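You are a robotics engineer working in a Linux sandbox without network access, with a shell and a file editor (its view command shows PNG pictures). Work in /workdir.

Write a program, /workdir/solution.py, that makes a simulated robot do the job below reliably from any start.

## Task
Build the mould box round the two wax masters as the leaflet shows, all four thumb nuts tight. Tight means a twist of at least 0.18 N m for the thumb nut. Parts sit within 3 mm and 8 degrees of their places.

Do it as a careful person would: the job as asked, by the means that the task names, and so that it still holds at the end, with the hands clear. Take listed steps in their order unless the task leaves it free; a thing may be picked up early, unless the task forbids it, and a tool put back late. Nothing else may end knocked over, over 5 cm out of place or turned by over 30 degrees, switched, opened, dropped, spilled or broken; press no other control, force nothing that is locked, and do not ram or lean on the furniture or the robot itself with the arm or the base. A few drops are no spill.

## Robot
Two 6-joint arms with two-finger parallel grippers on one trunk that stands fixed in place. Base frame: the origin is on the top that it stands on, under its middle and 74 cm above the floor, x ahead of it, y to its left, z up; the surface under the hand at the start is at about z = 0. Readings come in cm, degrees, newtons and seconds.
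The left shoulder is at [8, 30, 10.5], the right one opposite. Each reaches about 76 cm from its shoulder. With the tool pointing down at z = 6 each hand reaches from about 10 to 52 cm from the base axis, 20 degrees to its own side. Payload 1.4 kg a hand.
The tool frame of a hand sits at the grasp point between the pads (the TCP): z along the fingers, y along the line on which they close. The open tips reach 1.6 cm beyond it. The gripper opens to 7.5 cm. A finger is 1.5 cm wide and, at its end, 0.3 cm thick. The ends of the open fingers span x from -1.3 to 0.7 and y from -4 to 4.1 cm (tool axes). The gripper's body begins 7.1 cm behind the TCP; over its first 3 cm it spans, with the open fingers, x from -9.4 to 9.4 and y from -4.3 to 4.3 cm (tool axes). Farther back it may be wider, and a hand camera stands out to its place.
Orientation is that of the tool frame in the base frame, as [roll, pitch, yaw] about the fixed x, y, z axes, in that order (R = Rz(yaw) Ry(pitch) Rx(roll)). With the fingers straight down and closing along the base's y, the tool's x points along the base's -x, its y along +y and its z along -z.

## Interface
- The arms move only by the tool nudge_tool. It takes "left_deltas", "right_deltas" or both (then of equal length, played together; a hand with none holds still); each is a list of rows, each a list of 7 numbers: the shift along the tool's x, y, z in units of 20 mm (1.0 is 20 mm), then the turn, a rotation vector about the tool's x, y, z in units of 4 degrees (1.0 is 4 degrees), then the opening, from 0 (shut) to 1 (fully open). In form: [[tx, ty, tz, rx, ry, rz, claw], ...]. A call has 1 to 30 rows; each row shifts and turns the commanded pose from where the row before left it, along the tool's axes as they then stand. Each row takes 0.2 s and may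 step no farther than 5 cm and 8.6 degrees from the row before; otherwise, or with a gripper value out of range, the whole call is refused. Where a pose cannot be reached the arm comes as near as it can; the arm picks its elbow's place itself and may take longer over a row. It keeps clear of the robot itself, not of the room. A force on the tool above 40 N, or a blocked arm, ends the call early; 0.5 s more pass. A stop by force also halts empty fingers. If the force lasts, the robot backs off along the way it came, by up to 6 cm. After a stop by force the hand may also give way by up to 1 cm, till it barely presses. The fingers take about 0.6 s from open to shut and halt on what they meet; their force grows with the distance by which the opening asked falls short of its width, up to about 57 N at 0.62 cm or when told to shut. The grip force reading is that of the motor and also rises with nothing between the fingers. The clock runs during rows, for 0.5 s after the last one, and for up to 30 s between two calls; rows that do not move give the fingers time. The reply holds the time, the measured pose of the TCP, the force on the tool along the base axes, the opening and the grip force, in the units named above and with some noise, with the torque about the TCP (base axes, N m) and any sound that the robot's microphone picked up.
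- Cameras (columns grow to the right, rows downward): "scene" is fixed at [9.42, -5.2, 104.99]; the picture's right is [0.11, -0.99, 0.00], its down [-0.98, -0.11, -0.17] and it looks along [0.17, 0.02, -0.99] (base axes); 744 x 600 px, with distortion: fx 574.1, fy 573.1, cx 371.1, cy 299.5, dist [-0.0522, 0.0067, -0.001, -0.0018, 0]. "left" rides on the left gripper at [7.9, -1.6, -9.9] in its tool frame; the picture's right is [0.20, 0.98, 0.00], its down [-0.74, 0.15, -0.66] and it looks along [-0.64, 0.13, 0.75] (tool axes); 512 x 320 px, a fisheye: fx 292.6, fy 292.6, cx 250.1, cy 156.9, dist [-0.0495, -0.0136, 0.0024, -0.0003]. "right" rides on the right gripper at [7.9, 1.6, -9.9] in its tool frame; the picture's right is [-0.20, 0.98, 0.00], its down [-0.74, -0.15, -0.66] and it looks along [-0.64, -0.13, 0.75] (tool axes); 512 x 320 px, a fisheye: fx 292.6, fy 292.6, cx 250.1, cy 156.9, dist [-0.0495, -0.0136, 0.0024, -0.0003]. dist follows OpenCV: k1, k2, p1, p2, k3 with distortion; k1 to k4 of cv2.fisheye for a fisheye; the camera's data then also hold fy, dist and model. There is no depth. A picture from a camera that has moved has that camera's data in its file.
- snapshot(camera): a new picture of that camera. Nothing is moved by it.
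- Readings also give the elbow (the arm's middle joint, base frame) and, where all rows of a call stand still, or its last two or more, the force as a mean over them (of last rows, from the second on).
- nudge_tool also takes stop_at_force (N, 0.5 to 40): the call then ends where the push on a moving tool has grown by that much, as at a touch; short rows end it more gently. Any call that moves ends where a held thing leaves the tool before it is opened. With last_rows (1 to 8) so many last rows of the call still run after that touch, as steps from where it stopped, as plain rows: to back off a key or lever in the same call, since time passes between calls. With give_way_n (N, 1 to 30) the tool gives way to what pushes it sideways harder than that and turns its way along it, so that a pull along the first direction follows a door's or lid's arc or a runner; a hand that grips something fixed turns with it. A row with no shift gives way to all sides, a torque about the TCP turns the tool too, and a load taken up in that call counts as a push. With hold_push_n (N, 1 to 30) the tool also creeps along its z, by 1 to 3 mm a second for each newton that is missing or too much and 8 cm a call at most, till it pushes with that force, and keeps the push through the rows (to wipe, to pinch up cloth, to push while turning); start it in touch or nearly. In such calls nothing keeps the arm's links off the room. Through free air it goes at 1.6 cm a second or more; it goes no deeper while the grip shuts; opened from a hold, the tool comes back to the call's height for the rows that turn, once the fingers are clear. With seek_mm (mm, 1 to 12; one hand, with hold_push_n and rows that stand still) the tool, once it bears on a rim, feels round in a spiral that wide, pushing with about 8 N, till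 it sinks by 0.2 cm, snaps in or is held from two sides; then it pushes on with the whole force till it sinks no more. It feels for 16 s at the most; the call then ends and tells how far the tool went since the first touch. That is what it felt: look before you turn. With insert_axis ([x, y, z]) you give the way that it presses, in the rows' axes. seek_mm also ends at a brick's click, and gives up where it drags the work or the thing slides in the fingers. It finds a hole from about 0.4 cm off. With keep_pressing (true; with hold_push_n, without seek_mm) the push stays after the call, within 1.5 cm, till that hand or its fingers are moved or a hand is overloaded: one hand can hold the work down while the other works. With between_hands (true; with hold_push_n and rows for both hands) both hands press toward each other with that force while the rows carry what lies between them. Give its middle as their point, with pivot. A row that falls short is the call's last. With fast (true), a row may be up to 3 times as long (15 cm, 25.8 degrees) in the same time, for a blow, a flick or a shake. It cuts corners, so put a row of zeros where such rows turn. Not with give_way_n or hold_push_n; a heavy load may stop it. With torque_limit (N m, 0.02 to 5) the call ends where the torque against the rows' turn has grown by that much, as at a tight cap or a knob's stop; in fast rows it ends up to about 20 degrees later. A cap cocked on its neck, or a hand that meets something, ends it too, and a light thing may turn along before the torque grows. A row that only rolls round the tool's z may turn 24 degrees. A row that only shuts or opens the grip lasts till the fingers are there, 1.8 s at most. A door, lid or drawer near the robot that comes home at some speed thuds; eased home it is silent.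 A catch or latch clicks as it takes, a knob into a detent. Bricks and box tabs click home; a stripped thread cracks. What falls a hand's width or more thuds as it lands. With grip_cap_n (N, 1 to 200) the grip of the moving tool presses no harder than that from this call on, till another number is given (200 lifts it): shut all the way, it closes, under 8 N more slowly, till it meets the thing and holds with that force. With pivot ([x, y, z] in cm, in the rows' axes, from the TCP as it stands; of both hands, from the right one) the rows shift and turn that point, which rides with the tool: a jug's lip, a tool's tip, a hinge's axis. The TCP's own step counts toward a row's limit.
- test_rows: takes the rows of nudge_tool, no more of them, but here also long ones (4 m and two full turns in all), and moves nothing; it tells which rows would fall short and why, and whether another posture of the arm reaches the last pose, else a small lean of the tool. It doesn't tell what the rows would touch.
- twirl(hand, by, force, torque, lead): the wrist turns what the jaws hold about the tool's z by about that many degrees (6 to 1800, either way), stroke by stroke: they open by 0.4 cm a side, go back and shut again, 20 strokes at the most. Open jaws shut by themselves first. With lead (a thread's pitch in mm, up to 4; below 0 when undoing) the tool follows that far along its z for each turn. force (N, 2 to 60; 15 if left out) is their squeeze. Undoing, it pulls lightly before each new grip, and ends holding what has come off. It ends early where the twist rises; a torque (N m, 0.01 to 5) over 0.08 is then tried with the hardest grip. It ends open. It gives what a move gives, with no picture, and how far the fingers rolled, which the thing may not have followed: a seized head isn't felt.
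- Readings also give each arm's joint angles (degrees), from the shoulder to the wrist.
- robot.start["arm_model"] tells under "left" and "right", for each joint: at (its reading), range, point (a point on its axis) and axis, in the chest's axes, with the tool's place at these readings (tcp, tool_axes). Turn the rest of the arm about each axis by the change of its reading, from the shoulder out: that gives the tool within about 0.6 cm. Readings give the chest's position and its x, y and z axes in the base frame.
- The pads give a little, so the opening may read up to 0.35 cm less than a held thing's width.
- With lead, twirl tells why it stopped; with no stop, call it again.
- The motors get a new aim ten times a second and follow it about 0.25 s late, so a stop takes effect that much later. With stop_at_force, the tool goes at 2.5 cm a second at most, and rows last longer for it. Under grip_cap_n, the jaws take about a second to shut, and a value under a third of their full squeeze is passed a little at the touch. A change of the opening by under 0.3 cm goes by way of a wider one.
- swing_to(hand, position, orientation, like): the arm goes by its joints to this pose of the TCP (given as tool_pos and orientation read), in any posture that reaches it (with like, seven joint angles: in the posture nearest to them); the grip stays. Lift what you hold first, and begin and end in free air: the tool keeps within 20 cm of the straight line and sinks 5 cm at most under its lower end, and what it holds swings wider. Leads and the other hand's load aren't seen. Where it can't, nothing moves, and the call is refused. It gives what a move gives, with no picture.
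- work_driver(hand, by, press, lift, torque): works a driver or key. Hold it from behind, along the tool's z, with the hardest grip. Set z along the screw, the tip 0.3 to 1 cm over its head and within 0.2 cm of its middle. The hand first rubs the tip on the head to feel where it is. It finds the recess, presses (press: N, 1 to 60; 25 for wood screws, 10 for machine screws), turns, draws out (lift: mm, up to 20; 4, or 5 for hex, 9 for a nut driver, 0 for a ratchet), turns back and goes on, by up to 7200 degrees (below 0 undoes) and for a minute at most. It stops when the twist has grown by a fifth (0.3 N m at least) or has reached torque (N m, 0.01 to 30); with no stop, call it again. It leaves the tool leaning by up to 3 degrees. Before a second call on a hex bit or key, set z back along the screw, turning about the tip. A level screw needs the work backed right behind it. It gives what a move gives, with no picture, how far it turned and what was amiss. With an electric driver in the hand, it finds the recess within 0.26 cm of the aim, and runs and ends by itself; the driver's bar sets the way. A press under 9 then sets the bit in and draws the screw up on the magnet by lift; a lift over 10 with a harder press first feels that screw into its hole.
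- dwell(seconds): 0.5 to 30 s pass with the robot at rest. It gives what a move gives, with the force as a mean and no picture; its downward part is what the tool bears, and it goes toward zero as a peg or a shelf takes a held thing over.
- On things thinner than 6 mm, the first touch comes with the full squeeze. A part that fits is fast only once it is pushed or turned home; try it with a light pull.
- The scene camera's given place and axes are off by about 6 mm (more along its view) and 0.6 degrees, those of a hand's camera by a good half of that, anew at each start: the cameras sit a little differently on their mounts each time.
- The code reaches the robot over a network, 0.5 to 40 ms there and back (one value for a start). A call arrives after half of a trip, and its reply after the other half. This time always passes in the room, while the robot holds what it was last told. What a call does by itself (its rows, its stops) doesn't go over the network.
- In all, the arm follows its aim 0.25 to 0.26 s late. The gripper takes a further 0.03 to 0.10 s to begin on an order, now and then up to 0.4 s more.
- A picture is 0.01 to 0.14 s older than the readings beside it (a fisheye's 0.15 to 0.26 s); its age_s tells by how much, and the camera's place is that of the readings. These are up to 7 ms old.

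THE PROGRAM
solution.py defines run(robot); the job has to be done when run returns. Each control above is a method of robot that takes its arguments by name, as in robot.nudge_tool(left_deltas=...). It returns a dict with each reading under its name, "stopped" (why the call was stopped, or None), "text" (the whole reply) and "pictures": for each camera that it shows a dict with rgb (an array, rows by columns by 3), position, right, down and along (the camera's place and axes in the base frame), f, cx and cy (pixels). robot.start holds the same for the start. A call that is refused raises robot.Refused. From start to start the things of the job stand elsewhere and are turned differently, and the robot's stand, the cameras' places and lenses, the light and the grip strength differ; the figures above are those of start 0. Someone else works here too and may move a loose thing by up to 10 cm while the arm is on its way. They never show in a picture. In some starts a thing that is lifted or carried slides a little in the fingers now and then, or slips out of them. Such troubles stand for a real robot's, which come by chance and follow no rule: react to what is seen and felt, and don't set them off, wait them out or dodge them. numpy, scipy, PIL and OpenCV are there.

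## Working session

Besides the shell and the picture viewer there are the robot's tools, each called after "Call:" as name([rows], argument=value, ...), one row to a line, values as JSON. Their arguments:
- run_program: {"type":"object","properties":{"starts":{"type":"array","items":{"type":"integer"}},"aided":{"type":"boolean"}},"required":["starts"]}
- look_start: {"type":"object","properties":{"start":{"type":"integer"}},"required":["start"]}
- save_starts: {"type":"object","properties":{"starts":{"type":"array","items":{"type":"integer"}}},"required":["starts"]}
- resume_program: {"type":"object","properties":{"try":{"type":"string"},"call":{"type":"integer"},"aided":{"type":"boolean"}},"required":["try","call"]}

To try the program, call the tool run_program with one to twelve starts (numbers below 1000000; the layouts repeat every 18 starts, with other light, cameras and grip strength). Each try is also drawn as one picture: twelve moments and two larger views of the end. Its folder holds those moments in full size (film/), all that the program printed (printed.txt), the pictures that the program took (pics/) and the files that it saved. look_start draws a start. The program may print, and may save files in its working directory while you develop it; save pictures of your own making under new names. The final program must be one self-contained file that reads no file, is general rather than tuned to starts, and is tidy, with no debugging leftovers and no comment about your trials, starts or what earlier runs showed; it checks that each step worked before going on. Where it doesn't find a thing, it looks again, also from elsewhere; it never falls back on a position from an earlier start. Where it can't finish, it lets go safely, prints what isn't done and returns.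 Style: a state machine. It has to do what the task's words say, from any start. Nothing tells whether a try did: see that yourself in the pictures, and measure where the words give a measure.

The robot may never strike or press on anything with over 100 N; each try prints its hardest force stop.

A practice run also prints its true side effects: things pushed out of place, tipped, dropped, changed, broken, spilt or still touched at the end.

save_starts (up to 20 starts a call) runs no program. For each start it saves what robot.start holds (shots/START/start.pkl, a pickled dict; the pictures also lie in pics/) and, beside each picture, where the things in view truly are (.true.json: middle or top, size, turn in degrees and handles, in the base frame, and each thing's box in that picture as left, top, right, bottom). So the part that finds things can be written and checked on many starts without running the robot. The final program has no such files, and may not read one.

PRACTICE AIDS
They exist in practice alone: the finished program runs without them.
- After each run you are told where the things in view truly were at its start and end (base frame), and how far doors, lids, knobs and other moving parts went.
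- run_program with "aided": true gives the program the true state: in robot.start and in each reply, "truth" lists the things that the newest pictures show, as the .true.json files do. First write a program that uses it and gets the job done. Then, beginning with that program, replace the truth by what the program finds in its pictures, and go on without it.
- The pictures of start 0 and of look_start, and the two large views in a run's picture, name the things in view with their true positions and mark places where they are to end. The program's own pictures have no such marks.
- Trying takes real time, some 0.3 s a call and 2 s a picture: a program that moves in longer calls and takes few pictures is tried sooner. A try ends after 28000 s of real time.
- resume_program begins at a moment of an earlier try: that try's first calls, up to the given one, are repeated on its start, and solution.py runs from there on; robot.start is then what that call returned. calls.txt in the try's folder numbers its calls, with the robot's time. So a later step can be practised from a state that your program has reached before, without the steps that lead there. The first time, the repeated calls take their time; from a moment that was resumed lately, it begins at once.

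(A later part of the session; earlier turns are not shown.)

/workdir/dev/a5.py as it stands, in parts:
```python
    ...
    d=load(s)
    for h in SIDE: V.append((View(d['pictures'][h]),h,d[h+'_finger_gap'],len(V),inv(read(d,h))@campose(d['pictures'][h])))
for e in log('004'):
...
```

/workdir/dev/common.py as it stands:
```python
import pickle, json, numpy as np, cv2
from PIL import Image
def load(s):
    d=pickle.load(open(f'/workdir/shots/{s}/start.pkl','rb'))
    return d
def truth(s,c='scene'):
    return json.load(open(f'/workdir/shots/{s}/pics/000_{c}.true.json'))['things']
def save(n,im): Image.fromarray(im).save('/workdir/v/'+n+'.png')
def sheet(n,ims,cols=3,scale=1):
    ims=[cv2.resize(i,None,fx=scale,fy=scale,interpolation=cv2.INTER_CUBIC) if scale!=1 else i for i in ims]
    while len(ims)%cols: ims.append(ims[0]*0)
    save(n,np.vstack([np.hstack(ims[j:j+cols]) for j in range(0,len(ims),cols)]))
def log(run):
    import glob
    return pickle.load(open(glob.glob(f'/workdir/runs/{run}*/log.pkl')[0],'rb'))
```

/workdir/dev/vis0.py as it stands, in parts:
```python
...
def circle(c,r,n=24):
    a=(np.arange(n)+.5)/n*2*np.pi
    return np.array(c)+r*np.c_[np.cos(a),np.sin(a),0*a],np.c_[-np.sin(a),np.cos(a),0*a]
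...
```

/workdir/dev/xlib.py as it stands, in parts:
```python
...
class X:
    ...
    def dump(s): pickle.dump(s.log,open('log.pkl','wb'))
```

```bash
mkdir -p /workdir/dev/src; cd /workdir/dev/src; cat > p1_geometry.py <<'E'
from dataclasses import dataclass, field

import cv2
import numpy as np
from scipy.spatial.transform import Rotation

rad, deg, norm = np.radians, np.degrees, np.linalg.norm
X, Y, Z = np.eye(3)


# ======================================================================================
# Poses (4 x 4 matrices, cm)
# ======================================================================================

def rx(a):
    c, s = np.cos(a), np.sin(a)
    return np.array([[1, 0, 0], [0, c, -s], [0, s, c]])


def ry(a):
    c, s = np.cos(a), np.sin(a)
    return np.array([[c, 0, s], [0, 1, 0], [-s, 0, c]])


def rz(a):
    c, s = np.cos(a), np.sin(a)
    return np.array([[c, -s, 0], [s, c, 0], [0, 0, 1]])


def pose(R=None, p=(0, 0, 0)):
    T = np.eye(4)
    if R is not None:
        T[:3, :3] = R
    T[:3, 3] = p
    return T


def upright(x, y, z=0.0, yaw=0.0):
    return pose(rz(yaw), (x, y, z))


def inv(T):
    return pose(T[:3, :3].T, -T[:3, :3].T @ T[:3, 3])


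def apply(T, points):
    return np.asarray(points, float) @ T[:3, :3].T + T[:3, 3]


def moved(T, shift):
    return pose(T[:3, :3], T[:3, 3] + shift)


def turn_of(R):
    return cv2.Rodrigues(np.ascontiguousarray(R))[0].ravel()


def turn_by(v):
    return cv2.Rodrigues(np.array(v, float))[0]


def step_by(x):
    """The pose of a shift x[:3] and a rotation vector x[3:]."""
    return pose(turn_by(x[3:]), x[:3])


def step_between(A, B):
    """The step, in A's axes, that leads from A to B."""
    D = inv(A) @ B
    return np.r_[D[:3, 3], turn_of(D[:3, :3])]


def blend(A, B, share):
    return A @ step_by(share * step_between(A, B))


def carry_over(T):
    """Turns a small step of a frame into the same step of the frame that it sees at T."""
    R, p = T[:3, :3], T[:3, 3]
    A = np.zeros((6, 6))
    A[:3, :3] = A[3:, 3:] = R.T
    A[:3, 3:] = R.T @ np.cross(np.eye(3), p).T
    return A


def spread(shift, turn):
    """The covariance of a pose from standard deviations in cm and degrees."""
    return np.diag(np.r_[np.broadcast_to(shift, 3), rad(np.broadcast_to(turn, 3))] ** 2)


def heading(T):
    return np.arctan2(T[1, 0], T[0, 0])


def lean(T):
    """Degrees by which the z axis is off the vertical."""
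    return deg(np.arccos(np.clip(T[2, 2], -1, 1)))


def tool_pose(p, yaw=0.0, tilt=0.0, roll=0.0):
    """Fingers down, the camera looking along yaw, the fingers leaning that way by tilt (degrees)."""
    return pose(rz(rad(yaw)) @ ry(rad(-tilt)) @ np.diag([-1.0, 1, -1]) @ rx(rad(roll)), p)


# ======================================================================================
# Arm kinematics. Joints: azimuth, shoulder, elbow, wrist pitch, wrist side, wrist roll.
# ======================================================================================

SIDES = {"left": 1, "right": -1}
UPPER_ARM, FOREARM, FOREARM_RISE = 26.4, np.hypot(24.5, 6.0), np.arctan2(6.0, 24.5)
FLANGE_TO_TOOL = pose([[0, 0, 1], [0, 1, 0], [-1, 0, 0]], (16.63, 0, -4.4))
JOINT_LOW = rad([-148, -88, -88, -88, -88, -118])
JOINT_HIGH = rad([148, 118, 85, 88, 88, 118])
JOINT_AXES = (2, 1, 1, 1, 2, 0)


def arm_base(side):
    return np.array([6.0, 30.0 * SIDES[side], 10.5])


def links(side, q):
    """The frames of the six joints, then the tool's."""
    frames = [pose(rz(q[0]), arm_base(side))]
    for link in (pose(ry(q[1]), (2, 0, 0)), pose(ry(q[2]), (0, 0, UPPER_ARM)), pose(ry(q[3]), (24.5, 0, 6)),
                 pose(rz(q[4]), (7.4, 0, 0)), pose(rx(q[5])), FLANGE_TO_TOOL):
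        frames.append(frames[-1] @ link)
    return frames


def joints_for(side, T):
    """The joint angles for a tool pose, and about how many degrees are left to the nearest limit."""
    flange = T @ inv(FLANGE_TO_TOOL)
    wrist = flange[:3, 3] - arm_base(side)
    azimuth = np.arctan2(wrist[1], wrist[0])
    R = rz(-azimuth) @ flange[:3, :3]
    swing, pitch = np.arcsin(np.clip(R[1, 0], -1, 1)), np.arctan2(-R[2, 0], R[0, 0])
    rest = (ry(pitch) @ rz(swing)).T @ R
    out = np.hypot(wrist[0], wrist[1]) - 2 - 7.4 * np.cos(pitch)
    up = wrist[2] + 7.4 * np.sin(pitch)
    span = np.hypot(out, up)
    bend = np.arccos(np.clip((UPPER_ARM ** 2 + span ** 2 - FOREARM ** 2) / (2 * UPPER_ARM * span), -1, 1))
    shoulder = np.arctan2(out, up) - bend
    fore = FOREARM_RISE - np.arctan2(up - UPPER_ARM * np.cos(shoulder), out - UPPER_ARM * np.sin(shoulder))
    q = np.array([azimuth, shoulder, fore - shoulder, pitch - fore, swing, np.arctan2(rest[2, 1], rest[1, 1])])
    return q, min(deg(np.minimum(q - JOINT_LOW, JOINT_HIGH - q).min()), 5 * (UPPER_ARM + FOREARM - 0.2 - span))


def jacobian(frames):
    """Steps of the tool, in its own axes, per radian of each joint."""
    tool = frames[-1]
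    axes = np.array([F[:3, k] for F, k in zip(frames, JOINT_AXES)])
    arms = tool[:3, 3] - np.array([F[:3, 3] for F in frames[:6]])
    return np.vstack([(np.cross(axes, arms) @ tool[:3, :3]).T, (axes @ tool[:3, :3]).T])

E
cat > p2_view.py <<'E'

# ======================================================================================
# Pictures, and the fitting of edge models to them
# ======================================================================================

# How lightness, greenness and warmth change across an edge, from the inside out.
ANY, LIGHTER, DARKER, GREENER = (0, 0, 0), (1, 0, 0), (-1, 0, 0), (0, 1, 0)
WARMER, COOLER = (0, 0, 0.5), (0, 0, -0.5)


def sample(image, uv):
    flat = uv.reshape(len(uv), -1, 2).astype(np.float32)
    values = cv2.remap(image, flat[..., 0], flat[..., 1], cv2.INTER_LINEAR, borderMode=cv2.BORDER_REPLICATE)
    return values.reshape(uv.shape[:-1] + image.shape[2:])


class View:
    """A fisheye picture with the camera's pose T."""

    def __init__(self, picture, T):
        self.T = T
        self.focal = np.array([picture["f"], picture.get("fy", picture["f"])])
        self.centre = np.array([picture["cx"], picture["cy"]])
        self.bend = np.array(picture["dist"][:4])
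        self.rgb = picture["rgb"]
        r, g, b = np.moveaxis(np.log(cv2.GaussianBlur(self.rgb.astype(np.float32), (0, 0), 0.5) + 10), 2, 0)
        self.colour = np.dstack([(r + g + b) / 3, 2 * g - r - b, r - b])
        self.open = np.zeros(self.rgb.shape[:2], np.uint8)
        self.open[3:-3, 3:-3] = 1

    def widening(self, angle):
        return np.polyval(np.r_[self.bend[::-1], 1], angle * angle)

    def project(self, points, T=np.eye(4)):
        """The pixels of points that are given in the frame T."""
        c = apply(inv(self.T) @ T, points)
        off = np.hypot(c[..., 0], c[..., 1]) + 1e-9
        angle = np.minimum(np.arctan2(off, c[..., 2]), 1.5)
        return c[..., :2] * (angle * self.widening(angle) / off)[..., None] * self.focal + self.centre

    def rays(self, uv):
        m = (np.asarray(uv, float) - self.centre) / self.focal
        off = norm(m, axis=-1) + 1e-9
        angle = off
        for _ in range(10):
            angle = off / self.widening(angle)
        return np.concatenate([m * (np.sin(angle) / off)[..., None], np.cos(angle)[..., None]], -1) @ self.T[:3, :3].T

    def on_level(self, uv, z):
        """Where the pixels' rays meet the height z."""
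        rays = self.rays(uv)
        return self.T[:3, 3] + rays * ((z - self.T[2, 3]) / np.minimum(rays[..., 2:], -1e-3))

    def shows(self, uv):
        u, v = np.moveaxis(np.rint(uv).astype(int), -1, 0)
        return self.open[np.clip(v, 0, self.open.shape[0] - 1), np.clip(u, 0, self.open.shape[1] - 1)] > 0

    def cover(self, corners, T, margin=3):
        """Leaves out the pixels of a convex body."""
        hull = cv2.convexHull(np.rint(self.project(corners, T)).astype(np.int32))
        cv2.fillConvexPoly(self.open, hull, 0)
        cv2.polylines(self.open, [hull], True, 0, 2 * margin + 1)


def edges_at(points, along, outward, change):
    """Rows of: a point of an edge, the edge's direction, its outer side, and the change of colour."""
    return np.hstack([np.broadcast_to(np.asarray(a, float), np.shape(points)) for a in (points, along, outward, change)])


def line(a, b, outward, change, pitch=0.25):
    a, b = np.array(a, float), np.array(b, float)
    count = max(1, round(norm(b - a) / pitch))
    return edges_at(a + np.outer((np.arange(count) + 0.5) / count, b - a), (b - a) / norm(b - a), outward, change)


def ring(centre, radius, change, count=24):
    angle = (np.arange(count) + 0.5) / count * 2 * np.pi
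    out = np.c_[np.cos(angle), np.sin(angle), 0 * angle]
    return edges_at(centre + radius * out, np.cross(Z, out), out, change)


def flanks(x, y, radius, low, high, eye, change, pitch=0.15):
    """The two outlines of an upright cylinder."""
    towards = np.arctan2(eye[1] - y, eye[0] - x)
    half = np.arccos(min(1.0, radius / np.hypot(eye[0] - x, eye[1] - y)))
    outs = [rz(towards + side * half)[:, 0] for side in (-1, 1)]
    return np.vstack([line((x, y, low) + radius * o, (x, y, high) + radius * o, o, change, pitch) for o in outs])


def turned(edges, T):
    return np.hstack([apply(T, edges[:, :3]), edges[:, 3:6] @ T[:3, :3].T, edges[:, 6:9] @ T[:3, :3].T, edges[:, 9:]])


def facing(edges, eye):
    return np.sum((eye - edges[:, :3]) * edges[:, 6:9], axis=1) > 0


@dataclass
class Box:
    T: np.ndarray
    half: np.ndarray

    def distance(self, points):
        beyond = np.abs(apply(inv(self.T), points)) - self.half
        return norm(np.maximum(beyond, 0), axis=-1) + np.minimum(beyond.max(axis=-1), 0)

    def hides(self, points, eye):
        points, eye = apply(inv(self.T), points), apply(inv(self.T), eye)
        way = np.where(np.abs(eye - points) < 1e-9, 1e-9, eye - points)
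        a, b = (0.03 - self.half - points) / way, (self.half - 0.03 - points) / way
        enter, leave = np.minimum(a, b).max(axis=-1), np.maximum(a, b).min(axis=-1)
        return (leave > np.maximum(enter, 0)) & (enter < 1)

    def at(self, T):
        return Box(T @ self.T, self.half)


def block(length, width, low, high, x=0.0, y=0.0):
    return Box(upright(x, y, (low + high) / 2), np.array([length, width, high - low]) / 2)


def unhidden(points, eye, boxes):
    free = np.ones(len(points), bool)
    for box in boxes:
        free &= ~box.hides(points, eye)
    return free


class Outline:
    """The edges of a model at pose T that the view should show, in pixels."""

    def __init__(self, view, model, T, hiders=()):
        edges = model(apply(inv(T), view.T[:3, 3]))
        self.total = len(edges)
        free = view.shows(view.project(edges[:, :3], T)) & unhidden(apply(T, edges[:, :3]), view.T[:3, 3], hiders)
        edges = edges[free]
        self.view, self.points, self.change = view, edges[:, :3], edges[:, 9:]
        self.uv = view.project(self.points, T)
        along = view.project(self.points + 0.02 * edges[:, 3:6], T) - self.uv
        self.along = along / (norm(along, axis=1, keepdims=True) + 1e-9)
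        across = self.along[:, ::-1] * [-1, 1]
        outward = view.project(self.points + 0.02 * edges[:, 6:9], T) - self.uv
        self.across = across * np.where(np.sum(outward * across, axis=1, keepdims=True) < 0, -1, 1)

    def contrast(self, difference):
        """How strongly colour differences, (edges, places, 3), speak for these edges."""
        return np.where(self.change.any(axis=1)[:, None], np.einsum("epc,ec->ep", difference, self.change),
                        0.7 * norm(difference, axis=2))

    def best_shift(self, reach):
        """The shift in pixels that lays the outline best on the picture, and its mean contrast (0 to 1)."""
        steps = np.arange(-reach, reach + 0.1, 1.5)
        shifts = np.stack(np.meshgrid(steps, steps), -1).reshape(-1, 2)
        places, side = self.uv[:, None] + shifts, 1.5 * self.across[:, None]
        contrast = self.contrast(sample(self.view.colour, places + side) - sample(self.view.colour, places - side))
        score = (np.clip(contrast / 0.15, -0.3, 1) * self.view.shows(places)).mean(axis=0)
        return shifts[score.argmax()], score.max()

    def find(self, reach):
        """For each edge point the matching pixel across it, and how far it can be trusted."""
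        steps = np.arange(-reach - 1.5, reach + 1.6, 0.5)
        places = self.uv[:, None] + steps[:, None] * self.across[:, None]
        profile = sum(sample(self.view.colour, places + k * self.along[:, None]) for k in (-1.2, 0, 1.2)) / 3
        contrast = self.contrast(profile[:, 3:] - profile[:, :-3])
        steps = (steps[3:] + steps[:-3])[1:-1] / 2
        before, here, after = contrast[:, :-2], contrast[:, 1:-1], contrast[:, 2:]
        merit = (here >= after) * (here > before) * np.sqrt(np.clip(here, 0, 0.3)) * np.exp(-(steps / reach) ** 2)
        pick = np.arange(len(merit)), merit.argmax(axis=1)
        a, b, c = before[pick], here[pick], after[pick]
        offset = steps[pick[1]] + 0.5 * np.clip(0.5 * (a - c) / np.minimum(a - 2 * b + c, -1e-9), -0.5, 0.5)
        found = self.uv + offset[:, None] * self.across
        return found, (merit[pick] > 0) * self.view.shows(found) * np.clip((b - 0.025) / 0.06, 0, 1)

    def slopes(self, T):
        """Pixels that each edge moves across itself per step of the model."""
        here = self.view.project(self.points, T)
        g = np.stack([np.sum((self.view.project(self.points + 0.01 * e, T) - here) * self.across, axis=1)
                      for e in (X, Y, Z)], 1) / 0.01
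        return np.hstack([g, np.cross(self.points, g)])


@dataclass
class Fit:
    T: np.ndarray
    information: np.ndarray = field(default_factory=lambda: np.zeros((6, 6)))
    agreement: float = 0.0
    count: int = 0


def fit_edges(view, model, guess, doubt, search=0, reaches=(4, 2.5, 2), hiders=(), start=None):
    """The pose of an edge model that suits both the picture and a guess with the covariance doubt."""
    prior = np.linalg.inv(doubt)
    T = guess if start is None else start
    fit = Fit(T)
    for reach in ([None] if search else []) + list(reaches):
        outline = Outline(view, model, T, hiders)
        if len(outline.uv) < 8:
            return Fit(T)
        if reach is None:
            found, trust, slack = outline.uv + outline.best_shift(search)[0], np.ones(len(outline.uv)), 50.0
        else:
            (found, trust), slack = outline.find(reach), reach / 3
        for _ in range(4):
            miss = np.sum((found - view.project(outline.points, T)) * outline.across, axis=1)
            weight = trust / (1 + (miss / slack) ** 2)
            J = outline.slopes(T)
            information = J.T @ (weight[:, None] * J)
            pull = J.T @ (weight * miss) + prior @ step_between(T, guess)
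            T = T @ step_by(np.linalg.solve(information + prior, pull))
        fit = Fit(T, information, float(np.mean(trust * np.exp(-miss ** 2 / 2))), len(miss))
    return fit

E
cd ..; cat > lib.py <<'E'
import glob,os
for _f in sorted(glob.glob('/workdir/dev/src/p*.py')):
    exec(compile(open(_f).read(),_f,'exec'))
np.set_printoptions(precision=2,suppress=True,linewidth=200)
def read(r,h): return pose(Rotation.from_euler('xyz',r[h+'_orientation'],degrees=True).as_matrix(),r[h+'_tool_pos'])
def campose(p):
    u,_,vt=np.linalg.svd(np.array([p['right'],p['down'],p['along']]).T); return pose(u@vt,p['position'])
def show(v,sc=3,gam=.7): return cv2.resize((255*(v.rgb/255.)**gam).astype(np.uint8),None,fx=sc,fy=sc,interpolation=cv2.INTER_CUBIC)
def dots(im,uv,sc,col=(255,0,0),r=1):
    for u in (np.reshape(uv,(-1,2))+.5)*sc-.5:
        if np.abs(u).max()<9000: cv2.circle(im,(int(round(u[0])),int(round(u[1]))),r,col,-1)
    return im
def crop(im,uv,sc,w,h=None):
    h=h or w; u=(np.array(uv)*sc).astype(int); im=np.pad(im,((h,h),(w,w),(0,0))); u=np.clip(u,0,[im.shape[1]-2*w,im.shape[0]-2*h])
    return im[u[1]+h//2:u[1]+h//2+h,u[0]+w//2:u[0]+w//2+w]
E
cat > src/p3_models.py <<'E'

# ======================================================================================
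# What the things look like. Each model gives the edges seen from an eye in its own frame.
# ======================================================================================

PLATE_TOP, STUD_TOP, PIN_TOP = 1.2, 8.1, 1.85
STUDS = [(x, y) for x in (4.0, -4.0) for y in (6.0, -6.0)]
PINS = [(0.0, 2.6), (0.0, -2.6)]
PLATE_BOXES = [block(14, 18, 0, PLATE_TOP)] + [block(0.8, 0.8, PLATE_TOP, STUD_TOP, x, y) for x, y in STUDS]


def finger_edges(gap):
    def model(eye):
        edges = []
        for side in (-1, 1):
            def at(x, thick, z):
                return x, side * (gap / 2 + thick), z
            edges += [line(at(0.475, 0.35, 1.18), at(0.475, 0.68, -0.72), side * Y, LIGHTER, 0.15),
                      line(at(0.48, 0.93, -1.48), at(0.49, 1.835, -3.69), side * Y, LIGHTER, 0.17),
                      line(at(0.475, 0.06, 1.616), at(0.475, 0.22, 1.616), Z, LIGHTER, 0.03),
                      line(at(0.2, -0.026, 1.576), at(-0.6, -0.026, 1.461), -side * Y, LIGHTER, 0.15),
                      line(at(-1.2, -0.007, 1.0), at(-3.6, 0.115, -1.74), -side * Y, LIGHTER, 0.25)]
        return np.vstack(edges)
    return model


def finger_hulls(gap):
    """The corners of the convex pieces of both fingers and of the rail above them."""
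    sections = [(1.62, -0.8, 0.31), (-0.97, -2.9, 0.73), (-4.6, -7.5, 2.25), (-5.8, -9.0, 2.35)]
    hulls = [[(x, side * (gap / 2 + y), z) for z, back, thick in pair for x in (0.5, back) for y in (0, thick)]
             for side in (-1, 1) for pair in zip(sections, sections[1:])]
    return hulls + [[(x, y, z) for x in (0.6, -9) for y in (-5, 0, 5) for z in (-4.9, -8)]]


def plate_edges(eye):
    edges = []
    for out, along, reach, half in ((X, Y, 7, 9), (-X, Y, 7, 9), (Y, X, 9, 7), (-Y, X, 9, 7)):
        a, b = reach * out - half * along, reach * out + half * along
        side_seen = eye @ out > reach + 0.1 * eye[2]
        if side_seen:
            edges += [line(a + PLATE_TOP * Z, b + PLATE_TOP * Z, out, DARKER, 0.4), line(a, b, out, (0.5, 0.7, 0), 0.8)]
        elif eye @ out < reach + 0.02 * eye[2]:
            edges.append(line(a + PLATE_TOP * Z, b + PLATE_TOP * Z, out, GREENER, 0.4))
    edges = np.vstack(edges)
    return edges[unhidden(edges[:, :3], eye, PLATE_BOXES[1:])]


def stud_edges(eye, studs=STUDS):
    edges = []
    for x, y in studs:
        top = ring(np.array([x, y, STUD_TOP]), 0.24, ANY, 12)
        edges += [flanks(x, y, 0.25, 6.7, 7.9, eye, ANY), top[~facing(top, eye)]]
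    return np.vstack(edges)

E
cat > a6.py <<'E'
from common import *
from lib import *
L=[e for e in log('005') if e['tag']=='wall']
o=[]
for run,i,c,x0 in (('005',11,None,None),):
    pass
L=[e for e in log('004') if e['tag']=='plate' and 'pic' in e]
for i in (7,6,8):
    e=L[i]; T=read(e['r'],'right'); C=campose(e['pic']); R=turn_by(rad([.5,2.4,-3])); C=pose(R,T[:3,3]-R@T[:3,3]+[0,-.2,-.9])@C
    v=View(e['pic'],C)
    for hl in finger_hulls(7.5): v.cover(hl,C@inv(campose(e['pic']))@T,5)
    f=fit_edges(v,plate_edges,upright(32.5,-5.5),spread(1,2),search=9); print(f.agreement,f.count,np.sqrt(np.diag(np.linalg.inv(f.information))))
    for x,y in STUDS:
        if not v.shows(v.project([x,y,7],f.T)): continue
        im=show(v,6); eye=apply(inv(f.T),C[:3,3])
        dots(im,v.project(stud_edges(eye,[(x,y)])[:,:3],f.T),6)
        dots(im,v.project([(x+a,y+b,z) for a in(-.35,.35) for b in(-.35,.35) for z in (1.2,4.2)],f.T),6,(0,255,0))
        dots(im,v.project([(x,y,z) for z in (2,3,4,5,6,7,8)],f.T),6,(0,0,255))
        o.append(crop(im,v.project([x,y,5],f.T),6,380,500))
sheet('a',o[:8],4)
im=show(v,2); im[cv2.resize(v.open,None,fx=2,fy=2)==0,0]+=60; save('b',im)
E
python3 a6.py
```

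```text
0.9300936333750739 79 [0.44 0.15 0.36 0.01 0.04 0.01]
0.9342183499029659 153 [0.02 0.02 0.04 0.01 0.   0.  ]
0.9296274155445865 131 [0.02 0.02 0.03 0.01 0.   0.  ]
```

View /workdir/v/a.png

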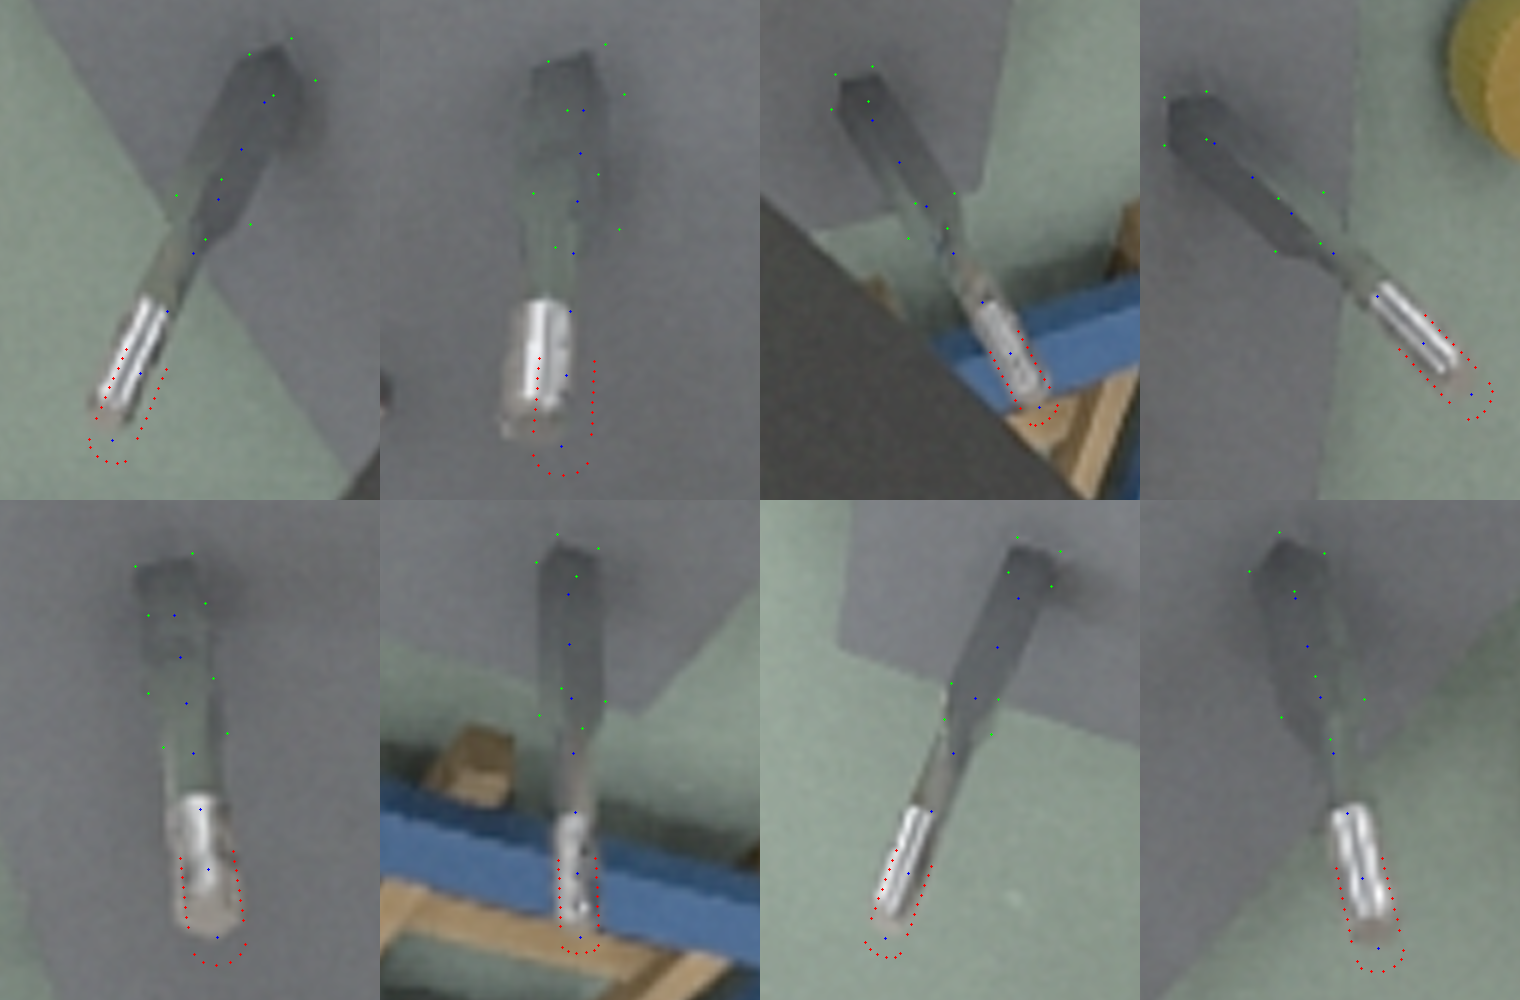

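```bash
cd /workdir/dev; python3 - <<'E'
s=open('src/p3_models.py').read()
s=s[:s.index('def stud_edges')]+'''def stud_edges(eye, studs=STUDS):
    """The threaded ends of the studs."""
    edges = []
    for x, y in studs:
        top = ring(np.array([x, y, STUD_TOP]), 0.25, ANY, 14)
        edges += [flanks(x, y, 0.25, 6.6, STUD_TOP - 0.1, eye, ANY), top[~facing(top, eye)]]
    return np.vstack(edges)


def shank_edges(eye, studs=STUDS):
    """Where the studs' square shanks meet the plate."""
    edges = np.vstack([turned(line((0.35, -0.3, 0), (0.35, 0.3, 0), X, LIGHTER, 0.15), upright(x, y, PLATE_TOP, k * np.pi / 2))
                       for x, y in studs for k in range(4)])
    return edges[facing(edges, eye)]

'''
s=s.replace('1.2, 8.1, 1.85','1.2, 7.75, 1.85')
open('src/p3_models.py','w').write(s)
E
cat > a7.py <<'E'
from common import *
from lib import *
import glob
from scipy.optimize import least_squares
out={}
full=lambda eye: np.vstack([plate_edges(eye),stud_edges(eye),shank_edges(eye)])
res=[]
for run,py in (('006_start4',-5.5),('006_start16',4.5),('006_start10',-5.5)):
  L=[e for e in log(run) if 'pic' in e]
  for h in SIDES:
    E=[e for e in L if e['h']==h]; e=E[0]
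    M0=inv(read(e['r'],h))@campose(e['pic'])
    v=View(e['pic'],np.eye(4)); A=carry_over(inv(M0))
    f=fit_edges(v,finger_edges(e['r'][h+'_finger_gap']),inv(M0),A@spread(.35,.3)@A.T,search=12,reaches=(5,3,2,2)); M=inv(f.T)
    print(run,h,'mount',M[:3,3],deg(step_between(M0,M)[3:]),'%.2f'%f.agreement)
    obs=[];corr=np.eye(4)
    for e in E[1:]:
        T=campose(e['pic'])@inv(M0); v=View(e['pic'],T@M)
        for hl in finger_hulls(7.5): v.cover(hl,T)
        P=upright(32.5,py); A=carry_over(inv(T)@P); best=None
        for st in (None,T@corr@inv(T)@P):
            f=fit_edges(v,full,P,A@spread(.8,3)@A.T,search=24,reaches=(10,7,5,3,2,2),start=st)
            if best is None or f.agreement>best.agreement: best=f
        f=best
        if f.agreement>.7: corr=inv(T)@f.T@inv(P)@T
        Tt=P@inv(f.T)@T; B=carry_over(inv(P)@Tt)
        I=np.linalg.inv(B).T@f.information@np.linalg.inv(B)
        obs.append((T,Tt,I,f.agreement))
        if f.agreement>.7: res.append((v,f.T))
    print(np.array([o[3] for o in obs]))
    out[run,h]=obs
pickle.dump(out,open('/tmp/cal.pkl','wb'))
# which geometry suits best
def part(fn,name,dirs):
    Js=[];ms=[]
    for v,T in res:
        o=Outline(v,fn,T)
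        if len(o.uv)<1: continue
        q,w=o.find(2.5); m=((q-o.uv)*o.across).sum(1); J=o.slopes(T)[:,:3]; k=w>.7
        s=np.sign(o.points)
        Js.append(np.c_[J[:,0]*s[:,0],J[:,1]*s[:,1],J[:,2],np.ones(len(J))][k]); ms.append(m[k])
    J=np.vstack(Js);m=np.concatenate(ms); r=least_squares(lambda x:J@x-m,np.zeros(4),loss='cauchy',f_scale=.5)
    print(name,np.round(r.x,3).tolist(),len(m),'mad %.2f'%np.median(np.abs(r.fun)))
part(stud_edges,'stud',0);part(shank_edges,'shank',0)
for sig in (DARKER,GREENER,(0.5,0.7,0)):
    part(lambda eye:(lambda e:e[(e[:,9:]==sig).all(1)])(plate_edges(eye)) if (plate_edges(eye)[:,9:]==sig).all(1).any() else plate_edges(eye)[:1],str(sig),0)
E
time python3 a7.py
```

```text
006_start4 left mount [  7.85  -2.03 -10.52] [-0.22  0.07  0.29] 0.95
[0.86 0.83 0.78 0.83 0.84 0.86 0.83 0.8  0.8  0.87 0.81 0.83 0.86 0.86 0.87 0.84 0.82 0.84 0.84 0.85 0.82 0.87]
006_start4 right mount [  8.38   1.53 -10.12] [ 0.19 -0.07 -0.27] 0.98
[0.7  0.66 0.8  0.83 0.83 0.83 0.7  0.84 0.81 0.83 0.8  0.8  0.8  0.77 0.78 0.79 0.85 0.83 0.82 0.83 0.85 0.85]
006_start16 left mount [ 8.06 -1.43 -9.83] [0.11 0.24 0.37] 0.98
[0.84 0.84 0.81 0.83 0.88 0.83 0.8  0.87 0.81 0.78 0.83 0.83 0.88 0.81 0.87 0.84 0.82 0.85 0.81 0.78 0.87 0.82]
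006_start16 right mount [ 7.84  1.84 -9.43] [-0.06  0.11 -0.06] 0.91
[0.72 0.78 0.76 0.71 0.81 0.8  0.77 0.77 0.81 0.77 0.79 0.83 0.77 0.77 0.78 0.8  0.77 0.84 0.76 0.78 0.79 0.78]
006_start10 left mount [  7.76  -1.35 -10.08] [0.09 0.19 0.14] 0.98
[0.85 0.83 0.77 0.84 0.81 0.83 0.83 0.81 0.79 0.86 0.81 0.78 0.82 0.84 0.85 0.81 0.8  0.79 0.81 0.83 0.85 0.84]
006_start10 right mount [  8.49   1.8  -10.26] [ 0.13  0.04 -0.17] 0.98
[0.81 0.83 0.83 0.86 0.84 0.85 0.77 0.88 0.85 0.87 0.82 0.85 0.84 0.83 0.82 0.82 0.89 0.82 0.86 0.85 0.89 0.84]
stud [0.012, 0.009, -0.022, 0.101] 8114 mad 0.46
shank [0.009, 0.014, 0.101, -0.126] 3681 mad 0.19
(-1, 0, 0) [0.042, 0.029, -0.027, -0.588] 2930 mad 0.10
(0, 1, 0) [0.04, 0.034, 0.008, -0.454] 11187 mad 0.23
(0.5, 0.7, 0) [0.027, 0.025, -0.044, -0.351] 799 mad 0.16
real	0m15.500s
user	0m14.599s
sys	0m2.045s
```

```bash
cd /workdir; ls; ls dev dev/src runs; cat dev/src/p1_geometry.py
```

```text
dev
pics
runs
shots
solution.py
start0
v
dev:
__pycache__
a1.py
a2.py
a3.py
a4.py
a5.py
a6.py
a7.py
common.py
k0.py
kin.py
lib.py
p0.py
src
vis0.py
xlib.py

dev/src:
p1_geometry.py
p2_view.py
p3_models.py

runs:
002_start1
003_start0
004_start0
005_start5
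006_start10
006_start16
006_start4
from dataclasses import dataclass, field

import cv2
import numpy as np
from scipy.spatial.transform import Rotation

rad, deg, norm = np.radians, np.degrees, np.linalg.norm
X, Y, Z = np.eye(3)


# ======================================================================================
# Poses (4 x 4 matrices, cm)
# ======================================================================================

def rx(a):
    c, s = np.cos(a), np.sin(a)
    return np.array([[1, 0, 0], [0, c, -s], [0, s, c]])


def ry(a):
    c, s = np.cos(a), np.sin(a)
    return np.array([[c, 0, s], [0, 1, 0], [-s, 0, c]])


def rz(a):
    c, s = np.cos(a), np.sin(a)
    return np.array([[c, -s, 0], [s, c, 0], [0, 0, 1]])


def pose(R=None, p=(0, 0, 0)):
    T = np.eye(4)
    if R is not None:
        T[:3, :3] = R
    T[:3, 3] = p
    return T


def upright(x, y, z=0.0, yaw=0.0):
    return pose(rz(yaw), (x, y, z))


def inv(T):
    return pose(T[:3, :3].T, -T[:3, :3].T @ T[:3, 3])


def apply(T, points):
    return np.asarray(points, float) @ T[:3, :3].T + T[:3, 3]


def moved(T, shift):
    return pose(T[:3, :3], T[:3, 3] + shift)


def turn_of(R):
    return cv2.Rodrigues(np.ascontiguousarray(R))[0].ravel()


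def turn_by(v):
    return cv2.Rodrigues(np.array(v, float))[0]


def step_by(x):
    """The pose of a shift x[:3] and a rotation vector x[3:]."""
    return pose(turn_by(x[3:]), x[:3])


def step_between(A, B):
    """The step, in A's axes, that leads from A to B."""
    D = inv(A) @ B
    return np.r_[D[:3, 3], turn_of(D[:3, :3])]


def blend(A, B, share):
    return A @ step_by(share * step_between(A, B))


def carry_over(T):
    """Turns a small step of a frame into the same step of the frame that it sees at T."""
    R, p = T[:3, :3], T[:3, 3]
    A = np.zeros((6, 6))
    A[:3, :3] = A[3:, 3:] = R.T
    A[:3, 3:] = R.T @ np.cross(np.eye(3), p).T
    return A


def spread(shift, turn):
    """The covariance of a pose from standard deviations in cm and degrees."""
    return np.diag(np.r_[np.broadcast_to(shift, 3), rad(np.broadcast_to(turn, 3))] ** 2)


def heading(T):
    return np.arctan2(T[1, 0], T[0, 0])


def lean(T):
    """Degrees by which the z axis is off the vertical."""
    return deg(np.arccos(np.clip(T[2, 2], -1, 1)))


def tool_pose(p, yaw=0.0, tilt=0.0, roll=0.0):
    """Fingers down, the camera looking along yaw, the fingers leaning that way by tilt (degrees)."""
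    return pose(rz(rad(yaw)) @ ry(rad(-tilt)) @ np.diag([-1.0, 1, -1]) @ rx(rad(roll)), p)


# ======================================================================================
# Arm kinematics. Joints: azimuth, shoulder, elbow, wrist pitch, wrist side, wrist roll.
# ======================================================================================

SIDES = {"left": 1, "right": -1}
UPPER_ARM, FOREARM, FOREARM_RISE = 26.4, np.hypot(24.5, 6.0), np.arctan2(6.0, 24.5)
FLANGE_TO_TOOL = pose([[0, 0, 1], [0, 1, 0], [-1, 0, 0]], (16.63, 0, -4.4))
JOINT_LOW = rad([-148, -88, -88, -88, -88, -118])
JOINT_HIGH = rad([148, 118, 85, 88, 88, 118])
JOINT_AXES = (2, 1, 1, 1, 2, 0)


def arm_base(side):
    return np.array([6.0, 30.0 * SIDES[side], 10.5])


def links(side, q):
    """The frames of the six joints, then the tool's."""
    frames = [pose(rz(q[0]), arm_base(side))]
    for link in (pose(ry(q[1]), (2, 0, 0)), pose(ry(q[2]), (0, 0, UPPER_ARM)), pose(ry(q[3]), (24.5, 0, 6)),
                 pose(rz(q[4]), (7.4, 0, 0)), pose(rx(q[5])), FLANGE_TO_TOOL):
        frames.append(frames[-1] @ link)
    return frames


def joints_for(side, T):
    """The joint angles for a tool pose, and about how many degrees are left to the nearest limit."""
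    flange = T @ inv(FLANGE_TO_TOOL)
    wrist = flange[:3, 3] - arm_base(side)
    azimuth = np.arctan2(wrist[1], wrist[0])
    R = rz(-azimuth) @ flange[:3, :3]
    swing, pitch = np.arcsin(np.clip(R[1, 0], -1, 1)), np.arctan2(-R[2, 0], R[0, 0])
    rest = (ry(pitch) @ rz(swing)).T @ R
    out = np.hypot(wrist[0], wrist[1]) - 2 - 7.4 * np.cos(pitch)
    up = wrist[2] + 7.4 * np.sin(pitch)
    span = np.hypot(out, up)
    bend = np.arccos(np.clip((UPPER_ARM ** 2 + span ** 2 - FOREARM ** 2) / (2 * UPPER_ARM * span), -1, 1))
    shoulder = np.arctan2(out, up) - bend
    fore = FOREARM_RISE - np.arctan2(up - UPPER_ARM * np.cos(shoulder), out - UPPER_ARM * np.sin(shoulder))
    q = np.array([azimuth, shoulder, fore - shoulder, pitch - fore, swing, np.arctan2(rest[2, 1], rest[1, 1])])
    return q, min(deg(np.minimum(q - JOINT_LOW, JOINT_HIGH - q).min()), 5 * (UPPER_ARM + FOREARM - 0.2 - span))


def jacobian(frames):
    """Steps of the tool, in its own axes, per radian of each joint."""
    tool = frames[-1]
    axes = np.array([F[:3, k] for F, k in zip(frames, JOINT_AXES)])
    arms = tool[:3, 3] - np.array([F[:3, 3] for F in frames[:6]])
    return np.vstack([(np.cross(axes, arms) @ tool[:3, :3]).T, (axes @ tool[:3, :3]).T])
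```

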